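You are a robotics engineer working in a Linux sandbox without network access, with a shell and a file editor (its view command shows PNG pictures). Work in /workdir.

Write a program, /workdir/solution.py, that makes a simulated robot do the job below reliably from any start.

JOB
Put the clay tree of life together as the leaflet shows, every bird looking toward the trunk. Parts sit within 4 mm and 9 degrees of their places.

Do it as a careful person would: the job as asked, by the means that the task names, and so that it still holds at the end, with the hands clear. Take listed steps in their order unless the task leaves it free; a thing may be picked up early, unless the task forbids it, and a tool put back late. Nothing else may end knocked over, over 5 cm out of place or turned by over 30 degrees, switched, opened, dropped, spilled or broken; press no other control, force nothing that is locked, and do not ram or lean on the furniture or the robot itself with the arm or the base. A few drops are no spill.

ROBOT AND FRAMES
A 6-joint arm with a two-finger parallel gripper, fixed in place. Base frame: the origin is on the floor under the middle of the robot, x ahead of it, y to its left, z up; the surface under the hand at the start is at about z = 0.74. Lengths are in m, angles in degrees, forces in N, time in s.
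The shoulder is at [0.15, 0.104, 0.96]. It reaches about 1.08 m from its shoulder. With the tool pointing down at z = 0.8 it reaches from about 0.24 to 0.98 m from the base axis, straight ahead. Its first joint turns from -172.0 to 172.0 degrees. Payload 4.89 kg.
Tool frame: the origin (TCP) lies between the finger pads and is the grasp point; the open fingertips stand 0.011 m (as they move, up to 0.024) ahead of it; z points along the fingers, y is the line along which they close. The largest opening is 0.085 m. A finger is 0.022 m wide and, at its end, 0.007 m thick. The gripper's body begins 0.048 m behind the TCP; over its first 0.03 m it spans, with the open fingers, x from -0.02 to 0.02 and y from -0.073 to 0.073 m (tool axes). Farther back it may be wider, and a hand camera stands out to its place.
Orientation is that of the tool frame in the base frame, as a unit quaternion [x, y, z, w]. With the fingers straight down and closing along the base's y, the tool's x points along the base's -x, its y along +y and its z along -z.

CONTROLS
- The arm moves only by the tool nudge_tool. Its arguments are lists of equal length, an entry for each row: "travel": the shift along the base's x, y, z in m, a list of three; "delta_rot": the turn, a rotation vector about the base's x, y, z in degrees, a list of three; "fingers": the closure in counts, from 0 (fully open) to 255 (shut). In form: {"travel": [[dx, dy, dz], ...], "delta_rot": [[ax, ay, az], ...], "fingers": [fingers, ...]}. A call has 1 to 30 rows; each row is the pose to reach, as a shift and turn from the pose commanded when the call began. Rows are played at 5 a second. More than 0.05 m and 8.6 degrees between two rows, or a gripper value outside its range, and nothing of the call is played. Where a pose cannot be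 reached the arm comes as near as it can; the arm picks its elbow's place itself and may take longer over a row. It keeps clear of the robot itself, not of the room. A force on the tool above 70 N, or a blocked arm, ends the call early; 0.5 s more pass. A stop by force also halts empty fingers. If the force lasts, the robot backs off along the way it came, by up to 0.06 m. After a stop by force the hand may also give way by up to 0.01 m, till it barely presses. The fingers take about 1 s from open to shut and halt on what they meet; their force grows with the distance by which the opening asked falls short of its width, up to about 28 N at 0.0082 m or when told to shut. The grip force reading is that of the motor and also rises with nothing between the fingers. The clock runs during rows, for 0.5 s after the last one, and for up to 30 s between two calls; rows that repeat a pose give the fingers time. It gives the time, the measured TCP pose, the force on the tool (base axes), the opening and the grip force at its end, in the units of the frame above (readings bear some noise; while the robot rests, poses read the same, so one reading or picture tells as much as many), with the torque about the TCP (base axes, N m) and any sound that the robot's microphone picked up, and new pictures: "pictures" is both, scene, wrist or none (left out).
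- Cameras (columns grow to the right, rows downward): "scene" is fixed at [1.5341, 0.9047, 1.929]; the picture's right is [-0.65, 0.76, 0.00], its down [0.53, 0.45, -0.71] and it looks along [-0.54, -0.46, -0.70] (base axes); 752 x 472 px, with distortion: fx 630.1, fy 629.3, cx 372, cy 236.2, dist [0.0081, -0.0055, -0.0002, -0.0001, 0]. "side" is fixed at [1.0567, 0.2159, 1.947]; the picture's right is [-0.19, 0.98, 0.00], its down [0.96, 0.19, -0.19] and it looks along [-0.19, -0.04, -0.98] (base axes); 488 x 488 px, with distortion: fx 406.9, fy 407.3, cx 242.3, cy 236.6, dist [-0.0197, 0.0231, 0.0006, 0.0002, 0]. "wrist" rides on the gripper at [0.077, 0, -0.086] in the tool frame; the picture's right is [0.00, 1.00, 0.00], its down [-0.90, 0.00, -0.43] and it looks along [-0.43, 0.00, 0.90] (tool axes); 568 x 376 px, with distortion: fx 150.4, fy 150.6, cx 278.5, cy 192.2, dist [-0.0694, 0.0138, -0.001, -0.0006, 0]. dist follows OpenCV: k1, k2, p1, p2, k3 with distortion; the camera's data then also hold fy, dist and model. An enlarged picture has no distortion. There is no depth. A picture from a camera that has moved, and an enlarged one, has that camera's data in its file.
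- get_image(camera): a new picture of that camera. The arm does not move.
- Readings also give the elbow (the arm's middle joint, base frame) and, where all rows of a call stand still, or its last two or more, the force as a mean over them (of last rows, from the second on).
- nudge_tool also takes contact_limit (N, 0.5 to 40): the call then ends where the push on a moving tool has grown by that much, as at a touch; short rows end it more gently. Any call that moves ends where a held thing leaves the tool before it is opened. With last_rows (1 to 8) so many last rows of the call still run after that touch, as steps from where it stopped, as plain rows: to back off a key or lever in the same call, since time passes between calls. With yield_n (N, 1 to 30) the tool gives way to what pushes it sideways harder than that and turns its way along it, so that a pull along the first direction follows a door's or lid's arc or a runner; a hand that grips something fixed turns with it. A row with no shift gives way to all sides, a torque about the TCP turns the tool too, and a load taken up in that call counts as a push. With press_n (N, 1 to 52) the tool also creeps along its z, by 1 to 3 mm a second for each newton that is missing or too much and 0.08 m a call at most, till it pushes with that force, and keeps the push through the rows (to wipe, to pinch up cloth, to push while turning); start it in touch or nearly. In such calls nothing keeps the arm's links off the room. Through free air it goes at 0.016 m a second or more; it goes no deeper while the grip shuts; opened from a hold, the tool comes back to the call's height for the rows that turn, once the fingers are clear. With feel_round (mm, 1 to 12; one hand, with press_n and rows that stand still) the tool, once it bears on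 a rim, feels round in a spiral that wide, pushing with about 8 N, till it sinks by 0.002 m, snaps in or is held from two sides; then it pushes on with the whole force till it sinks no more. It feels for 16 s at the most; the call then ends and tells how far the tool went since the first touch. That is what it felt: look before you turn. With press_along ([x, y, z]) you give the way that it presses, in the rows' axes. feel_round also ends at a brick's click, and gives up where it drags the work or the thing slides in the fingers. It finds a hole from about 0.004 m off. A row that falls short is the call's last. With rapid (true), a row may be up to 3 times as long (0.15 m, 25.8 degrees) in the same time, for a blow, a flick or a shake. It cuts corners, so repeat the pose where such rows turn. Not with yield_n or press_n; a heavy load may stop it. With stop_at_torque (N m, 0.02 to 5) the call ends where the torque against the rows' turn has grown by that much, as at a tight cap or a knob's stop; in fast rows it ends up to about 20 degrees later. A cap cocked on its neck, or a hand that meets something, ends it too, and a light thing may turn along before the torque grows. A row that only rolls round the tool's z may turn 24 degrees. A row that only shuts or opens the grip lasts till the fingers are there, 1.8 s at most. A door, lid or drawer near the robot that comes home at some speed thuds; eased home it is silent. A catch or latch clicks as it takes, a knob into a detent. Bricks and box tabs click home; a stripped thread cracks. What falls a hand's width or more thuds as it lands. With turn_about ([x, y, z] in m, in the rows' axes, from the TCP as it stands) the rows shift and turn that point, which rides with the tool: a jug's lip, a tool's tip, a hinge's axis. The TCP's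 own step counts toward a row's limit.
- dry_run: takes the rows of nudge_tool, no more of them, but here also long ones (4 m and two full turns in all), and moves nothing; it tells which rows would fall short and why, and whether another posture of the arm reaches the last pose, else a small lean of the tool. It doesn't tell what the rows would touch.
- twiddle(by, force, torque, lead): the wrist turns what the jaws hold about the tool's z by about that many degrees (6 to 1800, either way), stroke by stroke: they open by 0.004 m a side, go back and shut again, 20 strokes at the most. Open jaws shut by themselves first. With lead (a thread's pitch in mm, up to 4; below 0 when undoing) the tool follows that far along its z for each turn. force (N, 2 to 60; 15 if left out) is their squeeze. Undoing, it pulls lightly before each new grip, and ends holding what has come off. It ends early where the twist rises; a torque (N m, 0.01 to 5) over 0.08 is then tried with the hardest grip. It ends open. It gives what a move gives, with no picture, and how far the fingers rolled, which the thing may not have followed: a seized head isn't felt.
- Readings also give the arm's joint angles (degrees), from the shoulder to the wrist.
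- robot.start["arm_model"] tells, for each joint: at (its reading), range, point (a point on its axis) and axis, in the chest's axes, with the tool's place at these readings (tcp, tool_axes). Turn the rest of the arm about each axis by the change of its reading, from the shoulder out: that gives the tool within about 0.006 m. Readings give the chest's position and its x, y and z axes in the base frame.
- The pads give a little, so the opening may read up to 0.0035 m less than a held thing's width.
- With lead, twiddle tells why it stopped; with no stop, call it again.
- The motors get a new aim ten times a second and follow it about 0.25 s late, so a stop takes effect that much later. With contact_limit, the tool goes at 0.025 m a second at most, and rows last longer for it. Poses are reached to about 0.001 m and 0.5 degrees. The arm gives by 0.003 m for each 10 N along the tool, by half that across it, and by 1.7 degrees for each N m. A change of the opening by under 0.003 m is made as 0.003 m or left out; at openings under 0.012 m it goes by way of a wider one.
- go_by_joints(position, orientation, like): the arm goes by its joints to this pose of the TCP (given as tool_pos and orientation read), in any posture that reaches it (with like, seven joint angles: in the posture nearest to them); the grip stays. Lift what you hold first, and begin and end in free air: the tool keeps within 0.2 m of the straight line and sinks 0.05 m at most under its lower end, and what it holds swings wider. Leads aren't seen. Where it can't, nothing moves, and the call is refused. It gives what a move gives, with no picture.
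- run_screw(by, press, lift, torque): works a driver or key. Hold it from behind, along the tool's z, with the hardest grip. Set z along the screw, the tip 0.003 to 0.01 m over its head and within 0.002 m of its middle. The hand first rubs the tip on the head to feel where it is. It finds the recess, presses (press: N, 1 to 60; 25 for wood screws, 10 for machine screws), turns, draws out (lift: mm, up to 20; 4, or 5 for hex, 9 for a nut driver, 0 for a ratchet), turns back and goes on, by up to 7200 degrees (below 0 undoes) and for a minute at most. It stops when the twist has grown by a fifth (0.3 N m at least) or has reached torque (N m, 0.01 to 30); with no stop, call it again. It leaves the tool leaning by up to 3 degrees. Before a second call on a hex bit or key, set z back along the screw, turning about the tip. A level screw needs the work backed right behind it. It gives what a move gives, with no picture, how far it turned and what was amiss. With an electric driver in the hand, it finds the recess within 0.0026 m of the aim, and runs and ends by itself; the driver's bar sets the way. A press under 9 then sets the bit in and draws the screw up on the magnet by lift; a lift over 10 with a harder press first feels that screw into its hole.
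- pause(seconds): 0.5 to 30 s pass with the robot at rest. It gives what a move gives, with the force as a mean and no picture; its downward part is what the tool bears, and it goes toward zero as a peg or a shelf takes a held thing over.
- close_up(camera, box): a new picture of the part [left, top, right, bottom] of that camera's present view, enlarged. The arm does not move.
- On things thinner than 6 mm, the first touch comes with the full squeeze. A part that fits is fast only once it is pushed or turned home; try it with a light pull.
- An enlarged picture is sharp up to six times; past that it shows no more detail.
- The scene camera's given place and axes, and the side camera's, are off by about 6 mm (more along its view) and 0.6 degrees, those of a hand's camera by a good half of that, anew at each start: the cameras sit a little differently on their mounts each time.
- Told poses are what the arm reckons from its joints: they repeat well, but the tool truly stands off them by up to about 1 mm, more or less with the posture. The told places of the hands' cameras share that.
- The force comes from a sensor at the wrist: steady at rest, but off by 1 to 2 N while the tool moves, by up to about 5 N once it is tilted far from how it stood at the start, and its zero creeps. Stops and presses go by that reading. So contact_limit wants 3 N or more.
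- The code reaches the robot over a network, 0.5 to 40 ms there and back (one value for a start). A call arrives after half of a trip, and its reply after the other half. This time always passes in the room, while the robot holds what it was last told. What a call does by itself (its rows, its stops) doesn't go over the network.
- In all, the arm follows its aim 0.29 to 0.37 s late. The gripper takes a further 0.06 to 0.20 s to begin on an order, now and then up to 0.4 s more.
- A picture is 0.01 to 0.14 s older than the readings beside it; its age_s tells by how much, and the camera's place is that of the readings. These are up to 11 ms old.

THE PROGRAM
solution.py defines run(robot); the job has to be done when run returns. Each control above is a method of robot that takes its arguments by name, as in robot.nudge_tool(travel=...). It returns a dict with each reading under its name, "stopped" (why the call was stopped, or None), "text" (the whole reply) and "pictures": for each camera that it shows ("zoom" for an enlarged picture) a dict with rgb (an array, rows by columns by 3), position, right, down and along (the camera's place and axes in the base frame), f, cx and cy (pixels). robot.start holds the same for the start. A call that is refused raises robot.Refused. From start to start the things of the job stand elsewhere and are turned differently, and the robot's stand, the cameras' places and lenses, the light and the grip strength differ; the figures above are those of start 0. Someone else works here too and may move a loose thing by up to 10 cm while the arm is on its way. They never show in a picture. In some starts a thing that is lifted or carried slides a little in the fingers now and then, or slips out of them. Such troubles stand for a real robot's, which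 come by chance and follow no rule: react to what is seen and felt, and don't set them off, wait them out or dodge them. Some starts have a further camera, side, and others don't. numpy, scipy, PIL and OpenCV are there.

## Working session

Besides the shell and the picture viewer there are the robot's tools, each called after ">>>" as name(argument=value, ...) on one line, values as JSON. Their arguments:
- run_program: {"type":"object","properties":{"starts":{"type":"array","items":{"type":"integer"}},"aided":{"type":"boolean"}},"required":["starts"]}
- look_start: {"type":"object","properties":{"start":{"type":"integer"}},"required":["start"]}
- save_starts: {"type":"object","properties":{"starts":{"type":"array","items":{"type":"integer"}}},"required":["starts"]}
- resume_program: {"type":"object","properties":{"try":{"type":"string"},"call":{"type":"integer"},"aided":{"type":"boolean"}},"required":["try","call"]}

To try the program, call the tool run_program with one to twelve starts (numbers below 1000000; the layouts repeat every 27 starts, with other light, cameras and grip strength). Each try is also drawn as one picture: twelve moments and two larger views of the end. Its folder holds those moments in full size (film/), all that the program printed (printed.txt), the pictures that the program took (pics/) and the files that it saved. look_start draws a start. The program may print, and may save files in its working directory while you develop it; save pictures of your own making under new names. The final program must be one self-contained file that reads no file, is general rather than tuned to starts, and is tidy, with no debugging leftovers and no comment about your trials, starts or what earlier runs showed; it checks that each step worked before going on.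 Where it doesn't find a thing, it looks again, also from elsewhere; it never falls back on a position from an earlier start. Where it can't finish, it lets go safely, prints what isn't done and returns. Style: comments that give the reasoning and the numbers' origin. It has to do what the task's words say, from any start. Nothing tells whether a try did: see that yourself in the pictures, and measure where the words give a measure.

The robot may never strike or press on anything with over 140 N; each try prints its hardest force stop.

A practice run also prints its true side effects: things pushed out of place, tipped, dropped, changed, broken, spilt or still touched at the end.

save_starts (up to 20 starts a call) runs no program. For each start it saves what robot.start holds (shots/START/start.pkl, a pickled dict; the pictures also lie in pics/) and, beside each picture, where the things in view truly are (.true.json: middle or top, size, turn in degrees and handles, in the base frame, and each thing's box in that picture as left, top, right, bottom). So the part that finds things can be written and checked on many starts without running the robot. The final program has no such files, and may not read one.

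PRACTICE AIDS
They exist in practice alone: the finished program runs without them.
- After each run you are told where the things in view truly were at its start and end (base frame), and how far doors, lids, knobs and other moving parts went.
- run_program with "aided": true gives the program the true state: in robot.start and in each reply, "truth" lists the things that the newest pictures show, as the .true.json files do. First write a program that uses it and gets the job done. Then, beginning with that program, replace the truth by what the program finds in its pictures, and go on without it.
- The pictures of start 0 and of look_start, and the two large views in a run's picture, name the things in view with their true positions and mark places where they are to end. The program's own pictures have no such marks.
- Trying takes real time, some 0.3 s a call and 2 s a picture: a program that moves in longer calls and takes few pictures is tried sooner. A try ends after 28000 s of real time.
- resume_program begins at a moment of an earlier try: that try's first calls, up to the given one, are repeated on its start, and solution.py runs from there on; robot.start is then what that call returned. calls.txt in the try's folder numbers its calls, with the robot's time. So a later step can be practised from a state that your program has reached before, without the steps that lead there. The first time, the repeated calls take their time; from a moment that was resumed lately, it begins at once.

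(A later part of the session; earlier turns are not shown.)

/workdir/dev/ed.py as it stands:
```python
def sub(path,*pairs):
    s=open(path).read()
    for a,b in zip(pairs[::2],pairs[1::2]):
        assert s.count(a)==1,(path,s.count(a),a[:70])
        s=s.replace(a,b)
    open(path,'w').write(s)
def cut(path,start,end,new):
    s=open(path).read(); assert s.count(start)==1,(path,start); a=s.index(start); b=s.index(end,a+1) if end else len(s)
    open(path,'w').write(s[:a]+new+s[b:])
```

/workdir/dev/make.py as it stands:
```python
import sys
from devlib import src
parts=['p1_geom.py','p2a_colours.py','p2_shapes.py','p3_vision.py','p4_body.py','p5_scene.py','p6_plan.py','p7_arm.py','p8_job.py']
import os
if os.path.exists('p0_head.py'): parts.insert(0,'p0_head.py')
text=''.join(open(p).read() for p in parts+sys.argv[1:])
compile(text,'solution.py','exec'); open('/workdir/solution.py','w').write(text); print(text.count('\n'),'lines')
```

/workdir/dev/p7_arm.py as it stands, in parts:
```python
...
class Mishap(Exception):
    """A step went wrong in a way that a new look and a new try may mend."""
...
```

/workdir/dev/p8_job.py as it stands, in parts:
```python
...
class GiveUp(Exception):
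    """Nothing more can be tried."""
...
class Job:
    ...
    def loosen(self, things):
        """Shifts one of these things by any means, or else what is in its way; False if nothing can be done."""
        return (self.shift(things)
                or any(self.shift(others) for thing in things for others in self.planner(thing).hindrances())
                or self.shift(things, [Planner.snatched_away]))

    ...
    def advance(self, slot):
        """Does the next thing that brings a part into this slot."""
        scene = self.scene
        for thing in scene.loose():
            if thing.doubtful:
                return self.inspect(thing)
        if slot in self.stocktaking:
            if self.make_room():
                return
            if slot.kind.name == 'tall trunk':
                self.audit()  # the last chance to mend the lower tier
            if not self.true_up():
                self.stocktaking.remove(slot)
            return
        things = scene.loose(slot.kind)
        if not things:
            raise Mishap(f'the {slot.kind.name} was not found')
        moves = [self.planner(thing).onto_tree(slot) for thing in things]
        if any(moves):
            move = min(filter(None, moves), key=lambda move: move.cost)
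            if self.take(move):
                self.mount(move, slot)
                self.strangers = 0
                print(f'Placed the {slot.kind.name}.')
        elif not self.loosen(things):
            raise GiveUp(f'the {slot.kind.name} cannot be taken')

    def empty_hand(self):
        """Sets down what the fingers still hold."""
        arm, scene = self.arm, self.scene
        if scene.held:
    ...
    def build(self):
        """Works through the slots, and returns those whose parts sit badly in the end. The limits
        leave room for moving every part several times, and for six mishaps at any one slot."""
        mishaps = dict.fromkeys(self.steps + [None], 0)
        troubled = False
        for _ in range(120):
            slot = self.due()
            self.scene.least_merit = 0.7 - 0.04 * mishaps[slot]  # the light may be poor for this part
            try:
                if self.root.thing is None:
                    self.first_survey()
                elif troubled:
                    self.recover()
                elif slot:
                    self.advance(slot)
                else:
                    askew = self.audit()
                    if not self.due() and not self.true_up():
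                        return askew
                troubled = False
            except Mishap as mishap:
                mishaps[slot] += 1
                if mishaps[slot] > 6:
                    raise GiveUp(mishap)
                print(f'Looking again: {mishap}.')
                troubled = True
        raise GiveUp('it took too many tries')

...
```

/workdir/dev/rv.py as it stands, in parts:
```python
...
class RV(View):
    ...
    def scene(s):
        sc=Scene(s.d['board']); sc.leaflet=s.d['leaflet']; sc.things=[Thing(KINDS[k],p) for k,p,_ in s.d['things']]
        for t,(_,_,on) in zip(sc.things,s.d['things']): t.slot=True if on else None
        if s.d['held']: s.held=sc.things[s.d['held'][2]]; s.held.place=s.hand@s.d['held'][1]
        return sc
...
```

```bash
cd /workdir/dev; cp -r /workdir/dev /workdir/dev_bak_035; python - <<'E'
from ed import sub
sub('p8_job.py',
"""        elif not self.loosen(things):
            raise GiveUp(f'the {slot.kind.name} cannot be taken')
""",
"""        elif not self.loosen(things):
            # What no grasp fits may be a chance match, so the next survey looks for another.
            scene.things = [thing for thing in scene.things if thing not in things]
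            scene.phantoms += things
            raise Mishap(f'the {slot.kind.name} cannot be taken')
""",
"for _ in range(120):","for _ in range(150):")
E
python make.py hooks.py; awk 'length>120{print FILENAME": "FNR}' p[0-9]*.py; cat p6_plan.py p7_arm.py
```

```text
2454 lines


# ---------------------------------------------------------------------------
# Planning: clearances, routes, viewpoints and grasps
# ---------------------------------------------------------------------------

LIFT = 90 * MM  # clears the tallest loose part (79 mm), wherever it may have been moved to
SNUG = 1.5 * MM  # the least clearance beside the fingers: the arm's 1 mm, and the error of a fit


class Room:
    """Clearances between the robot and the things in a scene."""

    CAP = 22 * MM  # more room than this is all the same

    def __init__(self, scene, shoulder, *skip):
        self.scene, self.shoulder = scene, shoulder
        shapes = scene.shapes(*skip)
        # The leaflet is measured less well than the parts, so a copy 3 mm before it pads it.
        shapes += [(shape, place @ pose((0, -2 * MM, 2 * MM))) for shape, place in scene.screens()]
        self.cloud = np.vstack([apply(place, shape.points) for shape, place in shapes]).astype(np.float32)
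        self.cloud = self.cloud[np.argsort(-self.cloud[:, 2])]
        self.depths, self.known = -self.cloud[:, 2], {}

    def above(self, height):
        return self.cloud[:np.searchsorted(self.depths, np.float32(-height))]

    def around(self, shape, place):
        """The points that come near a shape's box, in the shape's frame."""
        points = self.above(apply(place, shape.centre + CORNERS * (shape.high - shape.centre))[:, 2].min() - self.CAP)
        local = apply(np.float32(inverse(place)), points)
        x, y, z = (abs(local - shape.centre) < shape.high - shape.centre + self.CAP).T
        return local[x & y & z]

    def for_arm(self, posture):
        """The links' clearance. As their model is rough, the last 15 mm count for a third."""
        gaps = [posture.links[3:, :, 2].min() - 0.06 - self.scene.level]
        for (start, end), (shares, radii) in zip(posture.links, posture.PROFILES):
            radii = np.multiply(radii, MM) + self.scene.caution
            points = self.above(min(start[2], end[2]) - radii.max() - self.CAP - 10 * MM) - start
            share = np.clip(points @ (end - start) / np.sum((end - start) ** 2), 0, 1)
            distances = np.sqrt(((points - share[:, None] * (end - start)) ** 2).sum(1))
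            gaps.append((distances - np.interp(share, shares, radii)).min(initial=1))
        return max(min(gaps) - 10 * MM, min(gaps) / 3)

    def clearance(self, tool, opening, held=None):
        """The least clearance at a pose. `held` is the shape in the hand and its pose in the tool frame."""
        hand = hand_shape(round(opening / MM))
        corners = apply(tool, hand.corners)
        # The ground's level is well known, and brushing it does no harm: it gets 2 mm of grace.
        gap = min((corners[:, 2] - self.scene.ground(corners, -3 * MM)).min() + 2 * MM, self.CAP)
        if gap > 0:
            gap = min(gap, hand.gap(self.around(hand, tool)))
        if gap > 0:
            gap = min(gap, self.for_arm(Posture(tool, self.shoulder)))
        if gap > 0 and held:
            shape, points = held[0], self.around(held[0], tool @ held[1])
            outside = np.maximum(np.maximum(shape.low - points, points - shape.high), 0)
            gap = min(gap, np.linalg.norm(outside, axis=1).min(initial=1))
        return gap

    def at(self, tool, opening, held=None):
        """The clearance at a pose to work in: below 0 if the arm cannot take it with ease."""
        return self.clearance(tool, opening, held) if Posture(tool, self.shoulder).valid else -1

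    def along(self, tool, opening, way):
        """The least clearance between a pose and the end of a shift from it."""
        key = np.round(np.r_[tool[:3].ravel(), opening, way] * 2000).astype(int).tobytes()
            gap = self.CAP
            for share in (0, 1, 0.1, 0.22, 0.38, 0.56, 0.77):
                if gap >= SNUG:
                    gap = min(gap, self.at(shifted(tool, way * share), opening))
            self.known[key] = gap

    def lowest(self, tool, opening, held=None):
        """The height over the board of the lowest point of the hand and its load."""
        heights = [apply(tool, hand_shape(round(opening / MM)).corners)[:, 2].min()]
        heights += [apply(tool @ held[1], held[0].points[::5])[:, 2].min()] if held else []
        return min(heights) - self.scene.level

    def arches(self, start, goal, opening, held):
        """Free paths of closely spaced poses from start to goal, the lowest first. The joints move
        evenly, which keeps them in range, while the path is raised: by lifting the shoulder,
        which suits a stretched arm, or straight up, which suits a folded one."""
        first, last = (Posture(tool, self.shoulder).angles for tool in (start, goal))
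        ends = [0.7 * self.clearance(tool, opening, held) - 0.5 * MM for tool in (start, goal)]
        floor = min([self.lowest(tool, opening, held) for tool in (start, goal)] + [LIFT]) - 6 * MM
        share = np.linspace(0, 1, 121)[:, None]
        level, arch = first + (last - first) * share ** 2 * (3 - 2 * share), np.sin(np.pi * share)
        for degrees, metres in ((0, 0), (2, 0), (5, 0), (9, 0), (0, 0.08), (14, 0), (0, 0.14), (20, 0),
                                (0, 0.2), (28, 0), (0, 0.28), (38, 0), (50, 0)):
            path = [shifted(tool_at(angles, self.shoulder), rise)
                    for angles, rise in zip(level - arch * (0, degrees, 0, 0, 0, 0), arch * Z * metres)]
            if metres and not all(Posture(tool, self.shoulder).valid for tool in path[10:-10:10]):
                continue
            gone = np.cumsum([0] + [np.dot(apart(a, b), (1, 2 * MM)) for a, b in zip(path, path[1:])])
            # Near its ends a path may be as tight as they are.
            need = np.minimum(np.minimum(ends[0] + 0.15 * gone, ends[1] + 0.15 * (gone[-1] - gone)), 20 * MM)
            checks = np.unique(gone // (15 * MM), return_index=True)[1][1:]
            checks = checks[np.argsort(checks % 7)]  # out of order, a blocked stretch is met sooner
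            if all(self.lowest(path[i], opening, held) > floor
                   and self.clearance(path[i], opening, held) > max(need[i], 0) for i in checks):
                yield path

    def routes(self, start, goal, opening, held):
        """Free paths from start to goal, if need be by way of poses above or behind both ends."""
        def ways(tool):
            yield tool
            least = min(self.clearance(tool, opening, held), SNUG) - 0.1 * MM
            back = unit(Z + unit(self.shoulder - tool[:3, 3]))
            for way in (0.05 * Z, 0.13 * Z, -0.08 * tool[:3, 2], 0.1 * back):
                if (self.at(shifted(tool, way), opening, held) > SNUG and
                        all(self.clearance(shifted(tool, way * k / 5), opening, held) > least for k in range(1, 5))):
                    yield shifted(tool, way)

        for first in ways(start):
            for last in ways(goal):
                for path in self.arches(first, last, opening, held):
                    yield path + [goal]

    def viewpoints(self, point, distance, azimuth, zenith, camera, opening):
        """Tool poses from which the point is in sight, nearest to a wanted direction first.
        The point is put 18 degrees off the tool's axis: there the fingers do not hide it."""
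        options = [(abs(turned) / 45 + abs(lean - zenith) / 15 + 2 * abs(scale - 1), turned, lean, scale)
                   for turned in range(-165, 181, 15) for lean in range(5, 61, 5) for scale in (1, 1.2, 1.45)]
        for _, turned, lean, scale in sorted(options):
            frame = rotation(Z * (azimuth + turned + 180))
            axes, toward_eye = frame @ rotation(Y * (18 - lean)) @ DOWN, frame @ rotation(Y * -lean) @ Z
            tool = pose(point + toward_eye * distance * scale - axes @ camera, axes)
            if self.lowest(tool, opening) > LIFT and self.at(tool, opening) > 15 * MM:
                yield tool


class Grasp:
    """A pose of the tool in a part's frame. The tool is turned by `azimuth` about the part's
    axis and pitched about its own y; a pitch above 0 raises the camera's side."""

    def __init__(self, shape, hold, azimuth, pitch, depth, aside, cost):
        height, _, width, _, _, self.manner = hold
        axes = rotation(Z * azimuth) @ rotation(Y * pitch) @ DOWN
        self.shape, self.width, self.azimuth, self.pitch, self.cost = shape, width * MM, azimuth, pitch, cost
        self.tool = pose(Z * height * MM - axes @ (aside * MM, 0, tip_length(self.width) - depth * MM), axes)
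        # On the tree the camera has to look down on the joint, not along the bough.
        self.for_tree = self.manner == FIRM and -15 <= pitch <= 40

    @property
    def overlap(self):
        """How far the fingers reach along the part, from its nearest point to their tips."""
        return tip_length(self.width) - apply(inverse(self.tool), self.shape.points)[:, 2].min()

    def holds_at(self, width):
        """Whether the fingers, shut to this width, may have the part as planned. The pads give,
        so the width may read some millimetres too little."""
        return 0.7 * self.width - MM < width < self.opening - 6 * MM

    def opening(self):
        """The opening that passes the part with 4.5 mm to spare on each side; None if the
        hand would meet the part anywhere but at the hold."""
        points = apply(inverse(self.tool), self.shape.points)
        if self.manner != SWIVEL:
            shut = hand_shape(round(self.width / MM) + 3)
            return self.width + 9 * MM if shut.gap(points) > 0.5 * MM else None
        x, y = abs(points[:, :2].T)
        passed = (points[:, 2] < tip_length(self.width)) & (x < 30 * MM) & (y < self.width / 2 + 16 * MM)
        return max(2 * y[passed].max(), self.width) + 9 * MM


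@functools.lru_cache(None)
def grasps(kind, sideways=False):
    """All grasps of a kind, the best first: along its axis, or across it to shift a part that
    lies, and in the middle of the pads. A corner of the pads keeps a pitched hand off the ground."""
    found = []
    for hold in kind.holds:
        _, depth, _, directions, cost, manner = hold
        azimuths = sorted({(side * d + back) % 360 for d in directions for side in (1, -1) for back in (0, 180)})
        leans = range(-70, 71, 10)
        pitches = [(0, lean) for lean in leans]
        if sideways:
            pitches = [(side, lean) for side in (90, -90) for lean in leans if manner != SWIVEL]
        for azimuth, (side, lean) in itertools.product(azimuths, pitches):
            pads = [(depth, 0, 0)]
            if sideways or abs(lean) > 15:
                pads += [(4, 0, 0.4), (4, 4, 0.6), (4, -4, 0.6), (3, 7.5, 1), (3, -7.5, 1)]
            found += [Grasp(kind.shape, hold, azimuth, side + lean, deep, aside, cost + abs(lean) / 30 + extra)
                      for deep, aside, extra in pads]
    return sorted(found, key=lambda grasp: grasp.cost)


@functools.lru_cache(None)
def tugs(kind):
    """Grasps of a lying part by the rim of its base, with the corners of the pads. They keep
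    the arm about 10 mm higher than any that could lift it."""
    base = kind.shape.points[kind.shape.points[:, 2] < 3 * MM]
    hold = (2, 0, 2 * base[:, 1].max() / MM, ANY, 0, TUG)
    return [Grasp(kind.shape, hold, azimuth, side * (90 + lean), 0, -7.5 * side, lean / 30)
            for lean in range(20, 51, 5) for azimuth in range(0, 360, 5) for side in (1, -1)]


class Snatch(Grasp):
    """A pinch that takes no heed of the part's axes."""

    def __init__(self, shape, tool, width, cost):
        self.shape, self.tool, self.width, self.cost = shape, tool, width, cost
        self.manner, self.azimuth, self.pitch = PINCH, 0, 0


def snatches(thing):
    """Grasps from about above of a part that has fallen anyhow, the best first: wherever the
    pads meet it face on, and at two spots so nearly opposite that friction holds it."""
    shape, found = thing.shape, []
    leans = [(0, 0)] + list(itertools.product((12, 24, 36, 48), range(0, 360, 30)))
    for (lean, toward), roll in itertools.product(leans, range(0, 180, 10)):
        axes = thing.place[:3, :3].T @ rotation(rotation(Z * toward) @ Y * lean) @ rotation(Z * roll) @ DOWN
        points = (shape.points - shape.centre) @ axes / MM
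        for aside, tips in itertools.product(range(-48, 49, 8), (-3, 3, 9)):
            swept = points[(abs(points[:, 0] - aside) < PAD_WIDTH / MM / 2) & (points[:, 2] < tips)]
            if len(swept) < 30:
                continue
            left, right = (swept[side * swept[:, 1] > (side * swept[:, 1]).max() - 0.5].mean(0) for side in (-1, 1))
            width, middle = right[1] - left[1], (left + right) / 2
            if (8 < width < 70 and angle(right - left, Y) < 12 and max(left[2], right[2]) < tips - 3
                    and abs(middle[0] - aside) < 7):
                tcp = np.array([aside * MM, middle[1] * MM, tips * MM - tip_length(width * MM)])
                found += [Snatch(shape, pose(shape.centre + axes @ tcp, axes) @ turn(Z, back), width * MM,
                                 (lean + abs(middle[0]) + angle(right - left, Y)) / 30) for back in (0, 180)]
    return sorted(found, key=lambda grasp: grasp.cost)


class Move:
    """How a thing gets to a goal pose: the grasp, and the way out of its present place."""

    def __init__(self, cost, thing, grasp, way, goal):
        self.cost, self.thing, self.grasp, self.way, self.goal = cost, thing, grasp, way, goal


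def crowding(gap):
    """The cost of a clearance; none from 4 mm on."""
    return np.inf if gap < SNUG else max(4 - gap / MM, 0) * 0.6


class Planner:
    """Plans moves of one thing. Costs are on one scale: a pitch of 30 degrees costs 1, as does
    a clearance of 2.3 mm, and a roll of the wrist next to nothing."""

    def __init__(self, scene, shoulder, thing):
        self.scene, self.shoulder, self.thing = scene, shoulder, thing
        self.with_it, self.without = Room(scene, shoulder), Room(scene, shoulder, thing)

    def access(self, grasp):
        """(cost, way) of getting at the thing: from straight above or, if something hangs
        over it, along the fingers."""
        if self.thing is self.scene.held:
            return 0, Z * LIFT
        tool = self.thing.place @ grasp.tool
        if not Posture(tool, self.shoulder).valid or grasp.opening is None:
            return np.inf, None
        shut = self.without.at(tool, grasp.width)
        ways = [(0, Z * (LIFT + self.scene.level - self.scene.ground(self.thing.centre, 10 * MM)))]
        if shut < SNUG:
            return np.inf, None
        if angle(tool[:3, 2], -Z) > 15:
            ways.append((2, 0.11 * unit(Z * 0.2 - tool[:3, 2])))
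        for extra, way in ways:
            gap = min(shut, self.with_it.along(tool, grasp.opening, way))
            held = (self.thing.shape, inverse(grasp.tool))
            if gap >= SNUG and self.without.at(shifted(tool, way), grasp.width, held) > SNUG:
                return extra + crowding(gap), way
        return np.inf, None

    def best(self, options, goals, rise=lambda grasp: LIFT, limit=np.inf):
        """The cheapest move, or None. `goals` gives the (cost, pose) pairs open to a grasp."""
        best = None
        for grasp in options:
            if grasp.cost >= limit:
                break
            cost, way = self.access(grasp)
            if way is None:
                continue
            roll = Posture(self.thing.place @ grasp.tool, self.shoulder).angles[5]
            cost += grasp.cost + abs(roll) / 900
            for extra, goal in goals(grasp):
                tool = goal @ grasp.tool
                total = cost + extra + abs(Posture(tool, self.shoulder).angles[5] - roll) / 900
                if total < limit:
                    gap = self.without.along(tool, grasp.opening, Z * rise(grasp))
                    total += crowding(min(gap, self.without.at(tool, grasp.width)) if gap >= SNUG else gap)
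                if total < limit:
                    best, limit = Move(total, self.thing, grasp, way, goal), total - 0.05
        return best

    def onto_tree(self, slot):
        """A move straight into the slot. The goal is given as a pose on the tree as it stands."""
        kind, seat = self.thing.kind, slot.seat()
        outward = (seat - self.scene.foot.place)[:3, 3] * (slot.lever > 0)

        def goals(grasp):
            first = 0 if kind.symmetry else -grasp.azimuth  # a round part goes on with the fingers beside the bough
            places = [seat @ turn(Z, first + back) for back in range(0, 360, kind.symmetry or 180)]
            # From the trunk's side the camera sees less of the joint.
            return [(0.3 * ((place @ grasp.tool)[:2, 0] @ outward[:2] < 0), place) for place in places]

        return self.best([g for g in grasps(kind) if g.for_tree], goals, lambda grasp: hover_height(kind, grasp), 3.5)

    def free_spots(self, radius, count):
        """Places on the board with room all round, in easy reach even when the tree stands complete."""
        grid = pixel_grid((-0.38, -0.12), (0.39, 0.13), 0.02).reshape(-1, 2)  # 40 mm inside the board's edge
        points = apply(self.scene.board, np.insert(grid, 2, 0, 1))
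        free = self.footprints.query(points[:, :2])[0]
        x, y, _ = abs(apply(inverse(self.scene.foot.place), points).T)
        beside_tree = np.hypot(np.maximum(x - 0.15, 0), y)  # the long bough with its cups spans 0.3 m
        reach = np.linalg.norm((points - self.shoulder)[:, :2], axis=1)
        merit = (np.minimum(free - radius, 0.05) + np.minimum(beside_tree, 0.13) / 2 - np.maximum(reach - 0.72, 0) / 3
                 - np.linalg.norm(points - self.thing.centre, axis=1) / 50)
        spots = []
        for i in np.argsort(-merit):
            if (free[i] > radius + 12 * MM and beside_tree[i] > 0.065 and len(spots) < count
                    and all(np.linalg.norm(points[i] - other) > 0.07 for other in spots)
                    and self.in_the_end.for_arm(Posture(pose(points[i] + Z * 0.03, DOWN), self.shoulder)) > SNUG):
                spots.append(points[i])
        return spots

    def in_the_end(self):
        root = Slot('foot', None, 0, 0, 0)
        root.thing = self.scene.foot
        tree = [Thing(slot.kind, slot.seat()) for slot in leaflet_steps(root)]
        return Room(self.scene.later(self.scene.things, tree), self.shoulder)

    def footprints(self):
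        return cKDTree(self.without.cloud[::3, :2])

    def places(self, attitude):
        """(cost, pose) pairs for the thing in this attitude at the free spots, turned every way.
        A bough is too long for a free circle, so there its whole outline is tried."""
        shape, found = self.thing.shape, []
        points = apply(attitude, shape.points)
        middle = np.r_[apply(attitude, shape.centre)[:2], points[:, 2].min()]
        radius = np.linalg.norm((points - middle)[:, :2], axis=1).max()
        long = radius > 0.1
        for rank, spot in enumerate(self.free_spots(0.02, 8) if long else self.free_spots(round(radius, 3), 4)):
            for yaw in range(0, 360, 15 if long else 45):
                place = pose(spot) @ turn(Z, yaw) @ shifted(attitude, -middle)
                if not long or self.footprints.query(apply(place, shape.points[::7])[:, :2])[0].min() > 12 * MM:
                    found.append((rank / 10, place))
        return found

    def onto_board(self):
        """A move that stands the thing upright at a free spot, to be taken anew from there.
        The hand cannot turn it right over in one go, so one that is upside down is laid on its side."""
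        inverted = self.thing.tilt > 150
        goals = functools.lru_cache(None)(lambda azimuth: self.places(turn(Y, 90 * inverted) @ turn(Z, -azimuth)))
        return self.best(grasps(self.thing.kind, inverted), lambda grasp: goals(grasp.azimuth))

    def out_of_hand(self, move):
        """A move that ends a broken-off one at a free spot."""
        return self.best([move.grasp], lambda grasp: self.places(pose(axes=move.goal[:3, :3])))

    def turned_over_board(self):
        """A move that lays a lying thing down again where, and turned so that, it is easiest to stand up."""
        thing, options, goals = self.thing, grasps(self.thing.kind, True), []
        for _, goal in self.places(pose(axes=thing.place[:3, :3]))[:16 if thing.lies else 0]:
            if self.best(options, lambda grasp: [(0, goal)]):
                there = Thing(thing.kind, goal)
                then = Planner(self.scene.later([thing], [there]), self.shoulder, there).onto_board()
                goals += [(then.cost, goal)] if then else []
        return self.best(options, lambda grasp: goals) if goals else None

    def drawn_nearer(self):
        """A move that slides a lying thing 40 mm toward the arm, clear of others and of the board's edge."""
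        thing, ground = self.thing, self.scene.ground
        points = apply(thing.place, thing.shape.points[::5])
        toward = unit((self.shoulder - thing.centre) * (1, 1, 0))
        ways = [rotation(Z * turned) @ toward * 0.04 for turned in (0, 25, -25, 50, -50)]
        goals = [(0, shifted(thing.place, way)) for way in ways
                 if self.footprints.query((points + way)[:, :2])[0].min() > 15 * MM
                 and np.all(ground(points + way, -10 * MM) <= ground(points).max())]
        return self.best(tugs(thing.kind), lambda grasp: goals) if thing.lies else None

    def snatched_away(self):
        """A move that gets the thing, by any grasp at all, to a free spot."""
        goals = self.places(pose(axes=self.thing.place[:3, :3]))
        return self.best(snatches(self.thing), lambda grasp: goals)

    SURE_PLANS = (onto_board, turned_over_board, drawn_nearer)  # a snatch is the last resort

    def hindrances(self):
        """For each move that would be open if the thing were alone, the loose things that bar it."""
        others = [other for other in self.scene.loose() if other is not self.thing]

        def beside(*some):
            return Planner(self.scene.later(others, some), self.shoulder, self.thing)

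        for move in filter(None, (plan(beside()) for plan in (*self.SURE_PLANS, Planner.snatched_away))):
            yield [other for other in others if beside(other).access(move.grasp)[1] is None]

    def grasp_cost(self, limit):
        """The cost of the cheapest way to take hold of the thing, up to a limit."""
        for grasp in grasps(self.thing.kind):
            if grasp.cost < limit:
                limit = min(limit, grasp.cost + self.access(grasp)[0])
        return limit


def hover_height(kind, grasp):
    """How far over its seat a part waits: above its neighbours (45 mm), and so high that
    the fingers are clear of it when they come back there."""
    return max(52 * MM, kind.shape.high[2] - apply(grasp.tool, Z * tip_length(grasp.width))[2] + 14 * MM)


# ---------------------------------------------------------------------------
# Driving the arm
# ---------------------------------------------------------------------------

class Mishap(Exception):
    """A step went wrong in a way that a new look and a new try may mend."""


class Arm:
    ROW_TURN = 7  # degrees; a row may turn 8.6
    LEG = 17  # rows to a leg, so that no call turns the tool by more than 120 degrees

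    def __init__(self, robot):
        self.robot, start = robot, robot.start
        self.note(start)
        self.aim, self.closure, self.has_leant = self.tool, 0, False
        self.shoulder = np.add(start['chest position'], start['arm_model']['point'][0])
        self.lens = start['pictures'].get('wrist') or robot.get_image(camera='wrist')['pictures']['wrist']
        self.mount = inverse(self.tool) @ View(self.lens).told
        self.correction = np.eye(4)  # the error of the camera's mount
        self.grey = np.full(3, 160, np.float32)

    def note(self, reply):
        self.tool = pose(reply['tool_pos'], Rotation.from_quat(reply['orientation']).as_matrix())
        self.width = reply['width']

    def rows(self, poses):
        """Rows count from the pose last commanded. That is not told, so `aim` tracks it."""
        turns = [np.zeros(3)]
        for place in poses:  # past half a turn, the rotation vector has to go on growing
            short = rotation_vector(place[:3, :3] @ self.aim[:3, :3].T)
            turns.append(min(short, short - 360 * unit(short), key=lambda v: np.linalg.norm(v - turns[-1])))
        return dict(travel=[(place[:3, 3] - self.aim[:3, 3]).tolist() for place in poses],
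                    delta_rot=[turned.tolist() for turned in turns[1:]], fingers=[self.closure] * len(poses))

    def can_follow(self, path):
        """Whether a path is in reach and clear of the robot's own body."""
        some = [path[i] for i in np.unique(np.linspace(0, len(path) - 1, 30).astype(int))]
        try:
            return 'would fall short' not in self.robot.dry_run(**self.rows(some))['text']
        except self.robot.Refused:
            return False

    def play(self, poses, **options):
        """Sends one call, and returns why it stopped early or None."""
        try:
            reply = self.robot.nudge_tool(**self.rows(poses), **options)
        except self.robot.Refused as refusal:
            self.aim = self.tool
            raise Mishap(f'a move was refused: {refusal}')
        self.note(reply)
        distance, turned = apart(poses[-1], self.tool)
        # A call ends within some millimetres of its last row, even at full pace.
        stopped = reply['stopped'] or ('it fell short' if distance > 10 * MM or turned > 4 else None)
        self.aim = self.tool if stopped else between(poses[-1], self.tool, 0.3)  # drawn toward the readings
        if 'leant on' in reply['text'] and not self.has_leant:
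            self.has_leant = True
            raise Mishap('the arm touched something')
        return stopped

    def follow(self, path, pace=0.04):
        """Moves through free air, `pace` metres to a row, easing in and out and settling at the end."""
        path = [self.aim] + list(path)
        gone = np.cumsum([0] + [max(d / pace, a / self.ROW_TURN, 1e-6) for d, a in map(apart, path, path[1:])])
        legs = np.linspace(0, gone[-1], int(gone[-1] // self.LEG) + 2)
        for start, end in zip(legs, legs[1:]):
            count = int(np.ceil(end - start)) + 2
            speeds = np.minimum(np.minimum(np.arange(1, count + 1), np.arange(count, 0, -1)), 3)
            marks = np.interp(start + (end - start) * np.cumsum(speeds) / speeds.sum(), gone, range(len(path)))
            below = np.minimum(marks.astype(int), len(path) - 2)
            rows = [between(path[i], path[i + 1], mark - i) for i, mark in zip(below, marks)]
            stopped = self.play(rows + rows[-1:] * (2 if end == legs[-1] else 0))
            if stopped:
                raise Mishap(f'a move was stopped: {stopped}')

    def feel(self, goal, step, limit):
        """Goes straight to a pose in short rows; returns why it stopped, as at a touch of `limit` N.
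        The force sensor's error in motion asks for a limit of 3 N or more."""
        start = self.aim
        count = int(np.ceil(apart(start, goal)[0] / step + 0.01))
        rows = [between(start, goal, (i + 1) / count) for i in range(count)] + [goal]
        for first in range(0, len(rows), 30):
            stopped = self.play(rows[first:first + 30], contact_limit=limit)
            if stopped:
                return stopped
        return None

    def home_in(self, goal):
        """Gets to a pose within 0.4 mm sideways if it can. The joints stick over steps under
        about 1 mm, so a miss is mended by going up and coming anew."""
        self.follow([goal], 0.015)
        for _ in range(3):
            if np.linalg.norm((self.tool - goal)[:2, 3]) > 0.4 * MM:
                self.follow([shifted(goal, Z * 6 * MM), goal], 0.005)

    def prepare_fingers(self, opening):
        """Sets the opening that the fingers take during the next move; 0 is the hardest grip."""
        self.closure = int(np.interp(opening / MM, WIDTHS, CLOSURES))

    def move_fingers(self, opening):
        self.prepare_fingers(opening)
        self.play([self.aim] * 2)

    def look(self, points, load=None):
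        """An enlarged picture from the hand's camera that takes in these points."""
        lens, size = self.lens, np.array(self.lens['rgb'].shape[1::-1])
        local = apply(inverse(self.tool @ self.mount @ self.correction), points)
        local = np.c_[np.clip(local[:, :2] / np.maximum(local[:, 2:], 0.02), -1.3, 1.3), np.ones(len(local))]
        matrix = np.array([[lens['f'], 0, lens['cx']], [0, lens['fy'], lens['cy']], [0, 0, 1]])
        pixels = cv2.projectPoints(local, np.zeros(3), np.zeros(3), matrix, np.array(lens['dist'], float))[0][:, 0]
        middle = np.clip((pixels.max(0) + pixels.min(0)) / 2, 20, size - 20)
        half = np.maximum(np.ptp(pixels, axis=0), size / 6) / 2  # past six times it shows no more
        box = np.r_[np.maximum(middle - half, 0), np.minimum(middle + half, size)]
        view = View(self.robot.close_up(camera='wrist', box=[int(round(edge)) for edge in box])['pictures']['zoom'])
        # The camera's told place strays from the tool's by up to 1 mm. As the tool is
        # steered by its own readings, the camera is placed by these too.
        view.hand, view.told = self.tool, self.tool @ self.mount
        view.camera, view.grey = view.told @ self.correction, self.grey
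        view.screens = [(hand_shape(round(self.width / MM)), view.hand)]
        view.screens += [(load[0], view.hand @ load[1])] if load else []
        return view
```

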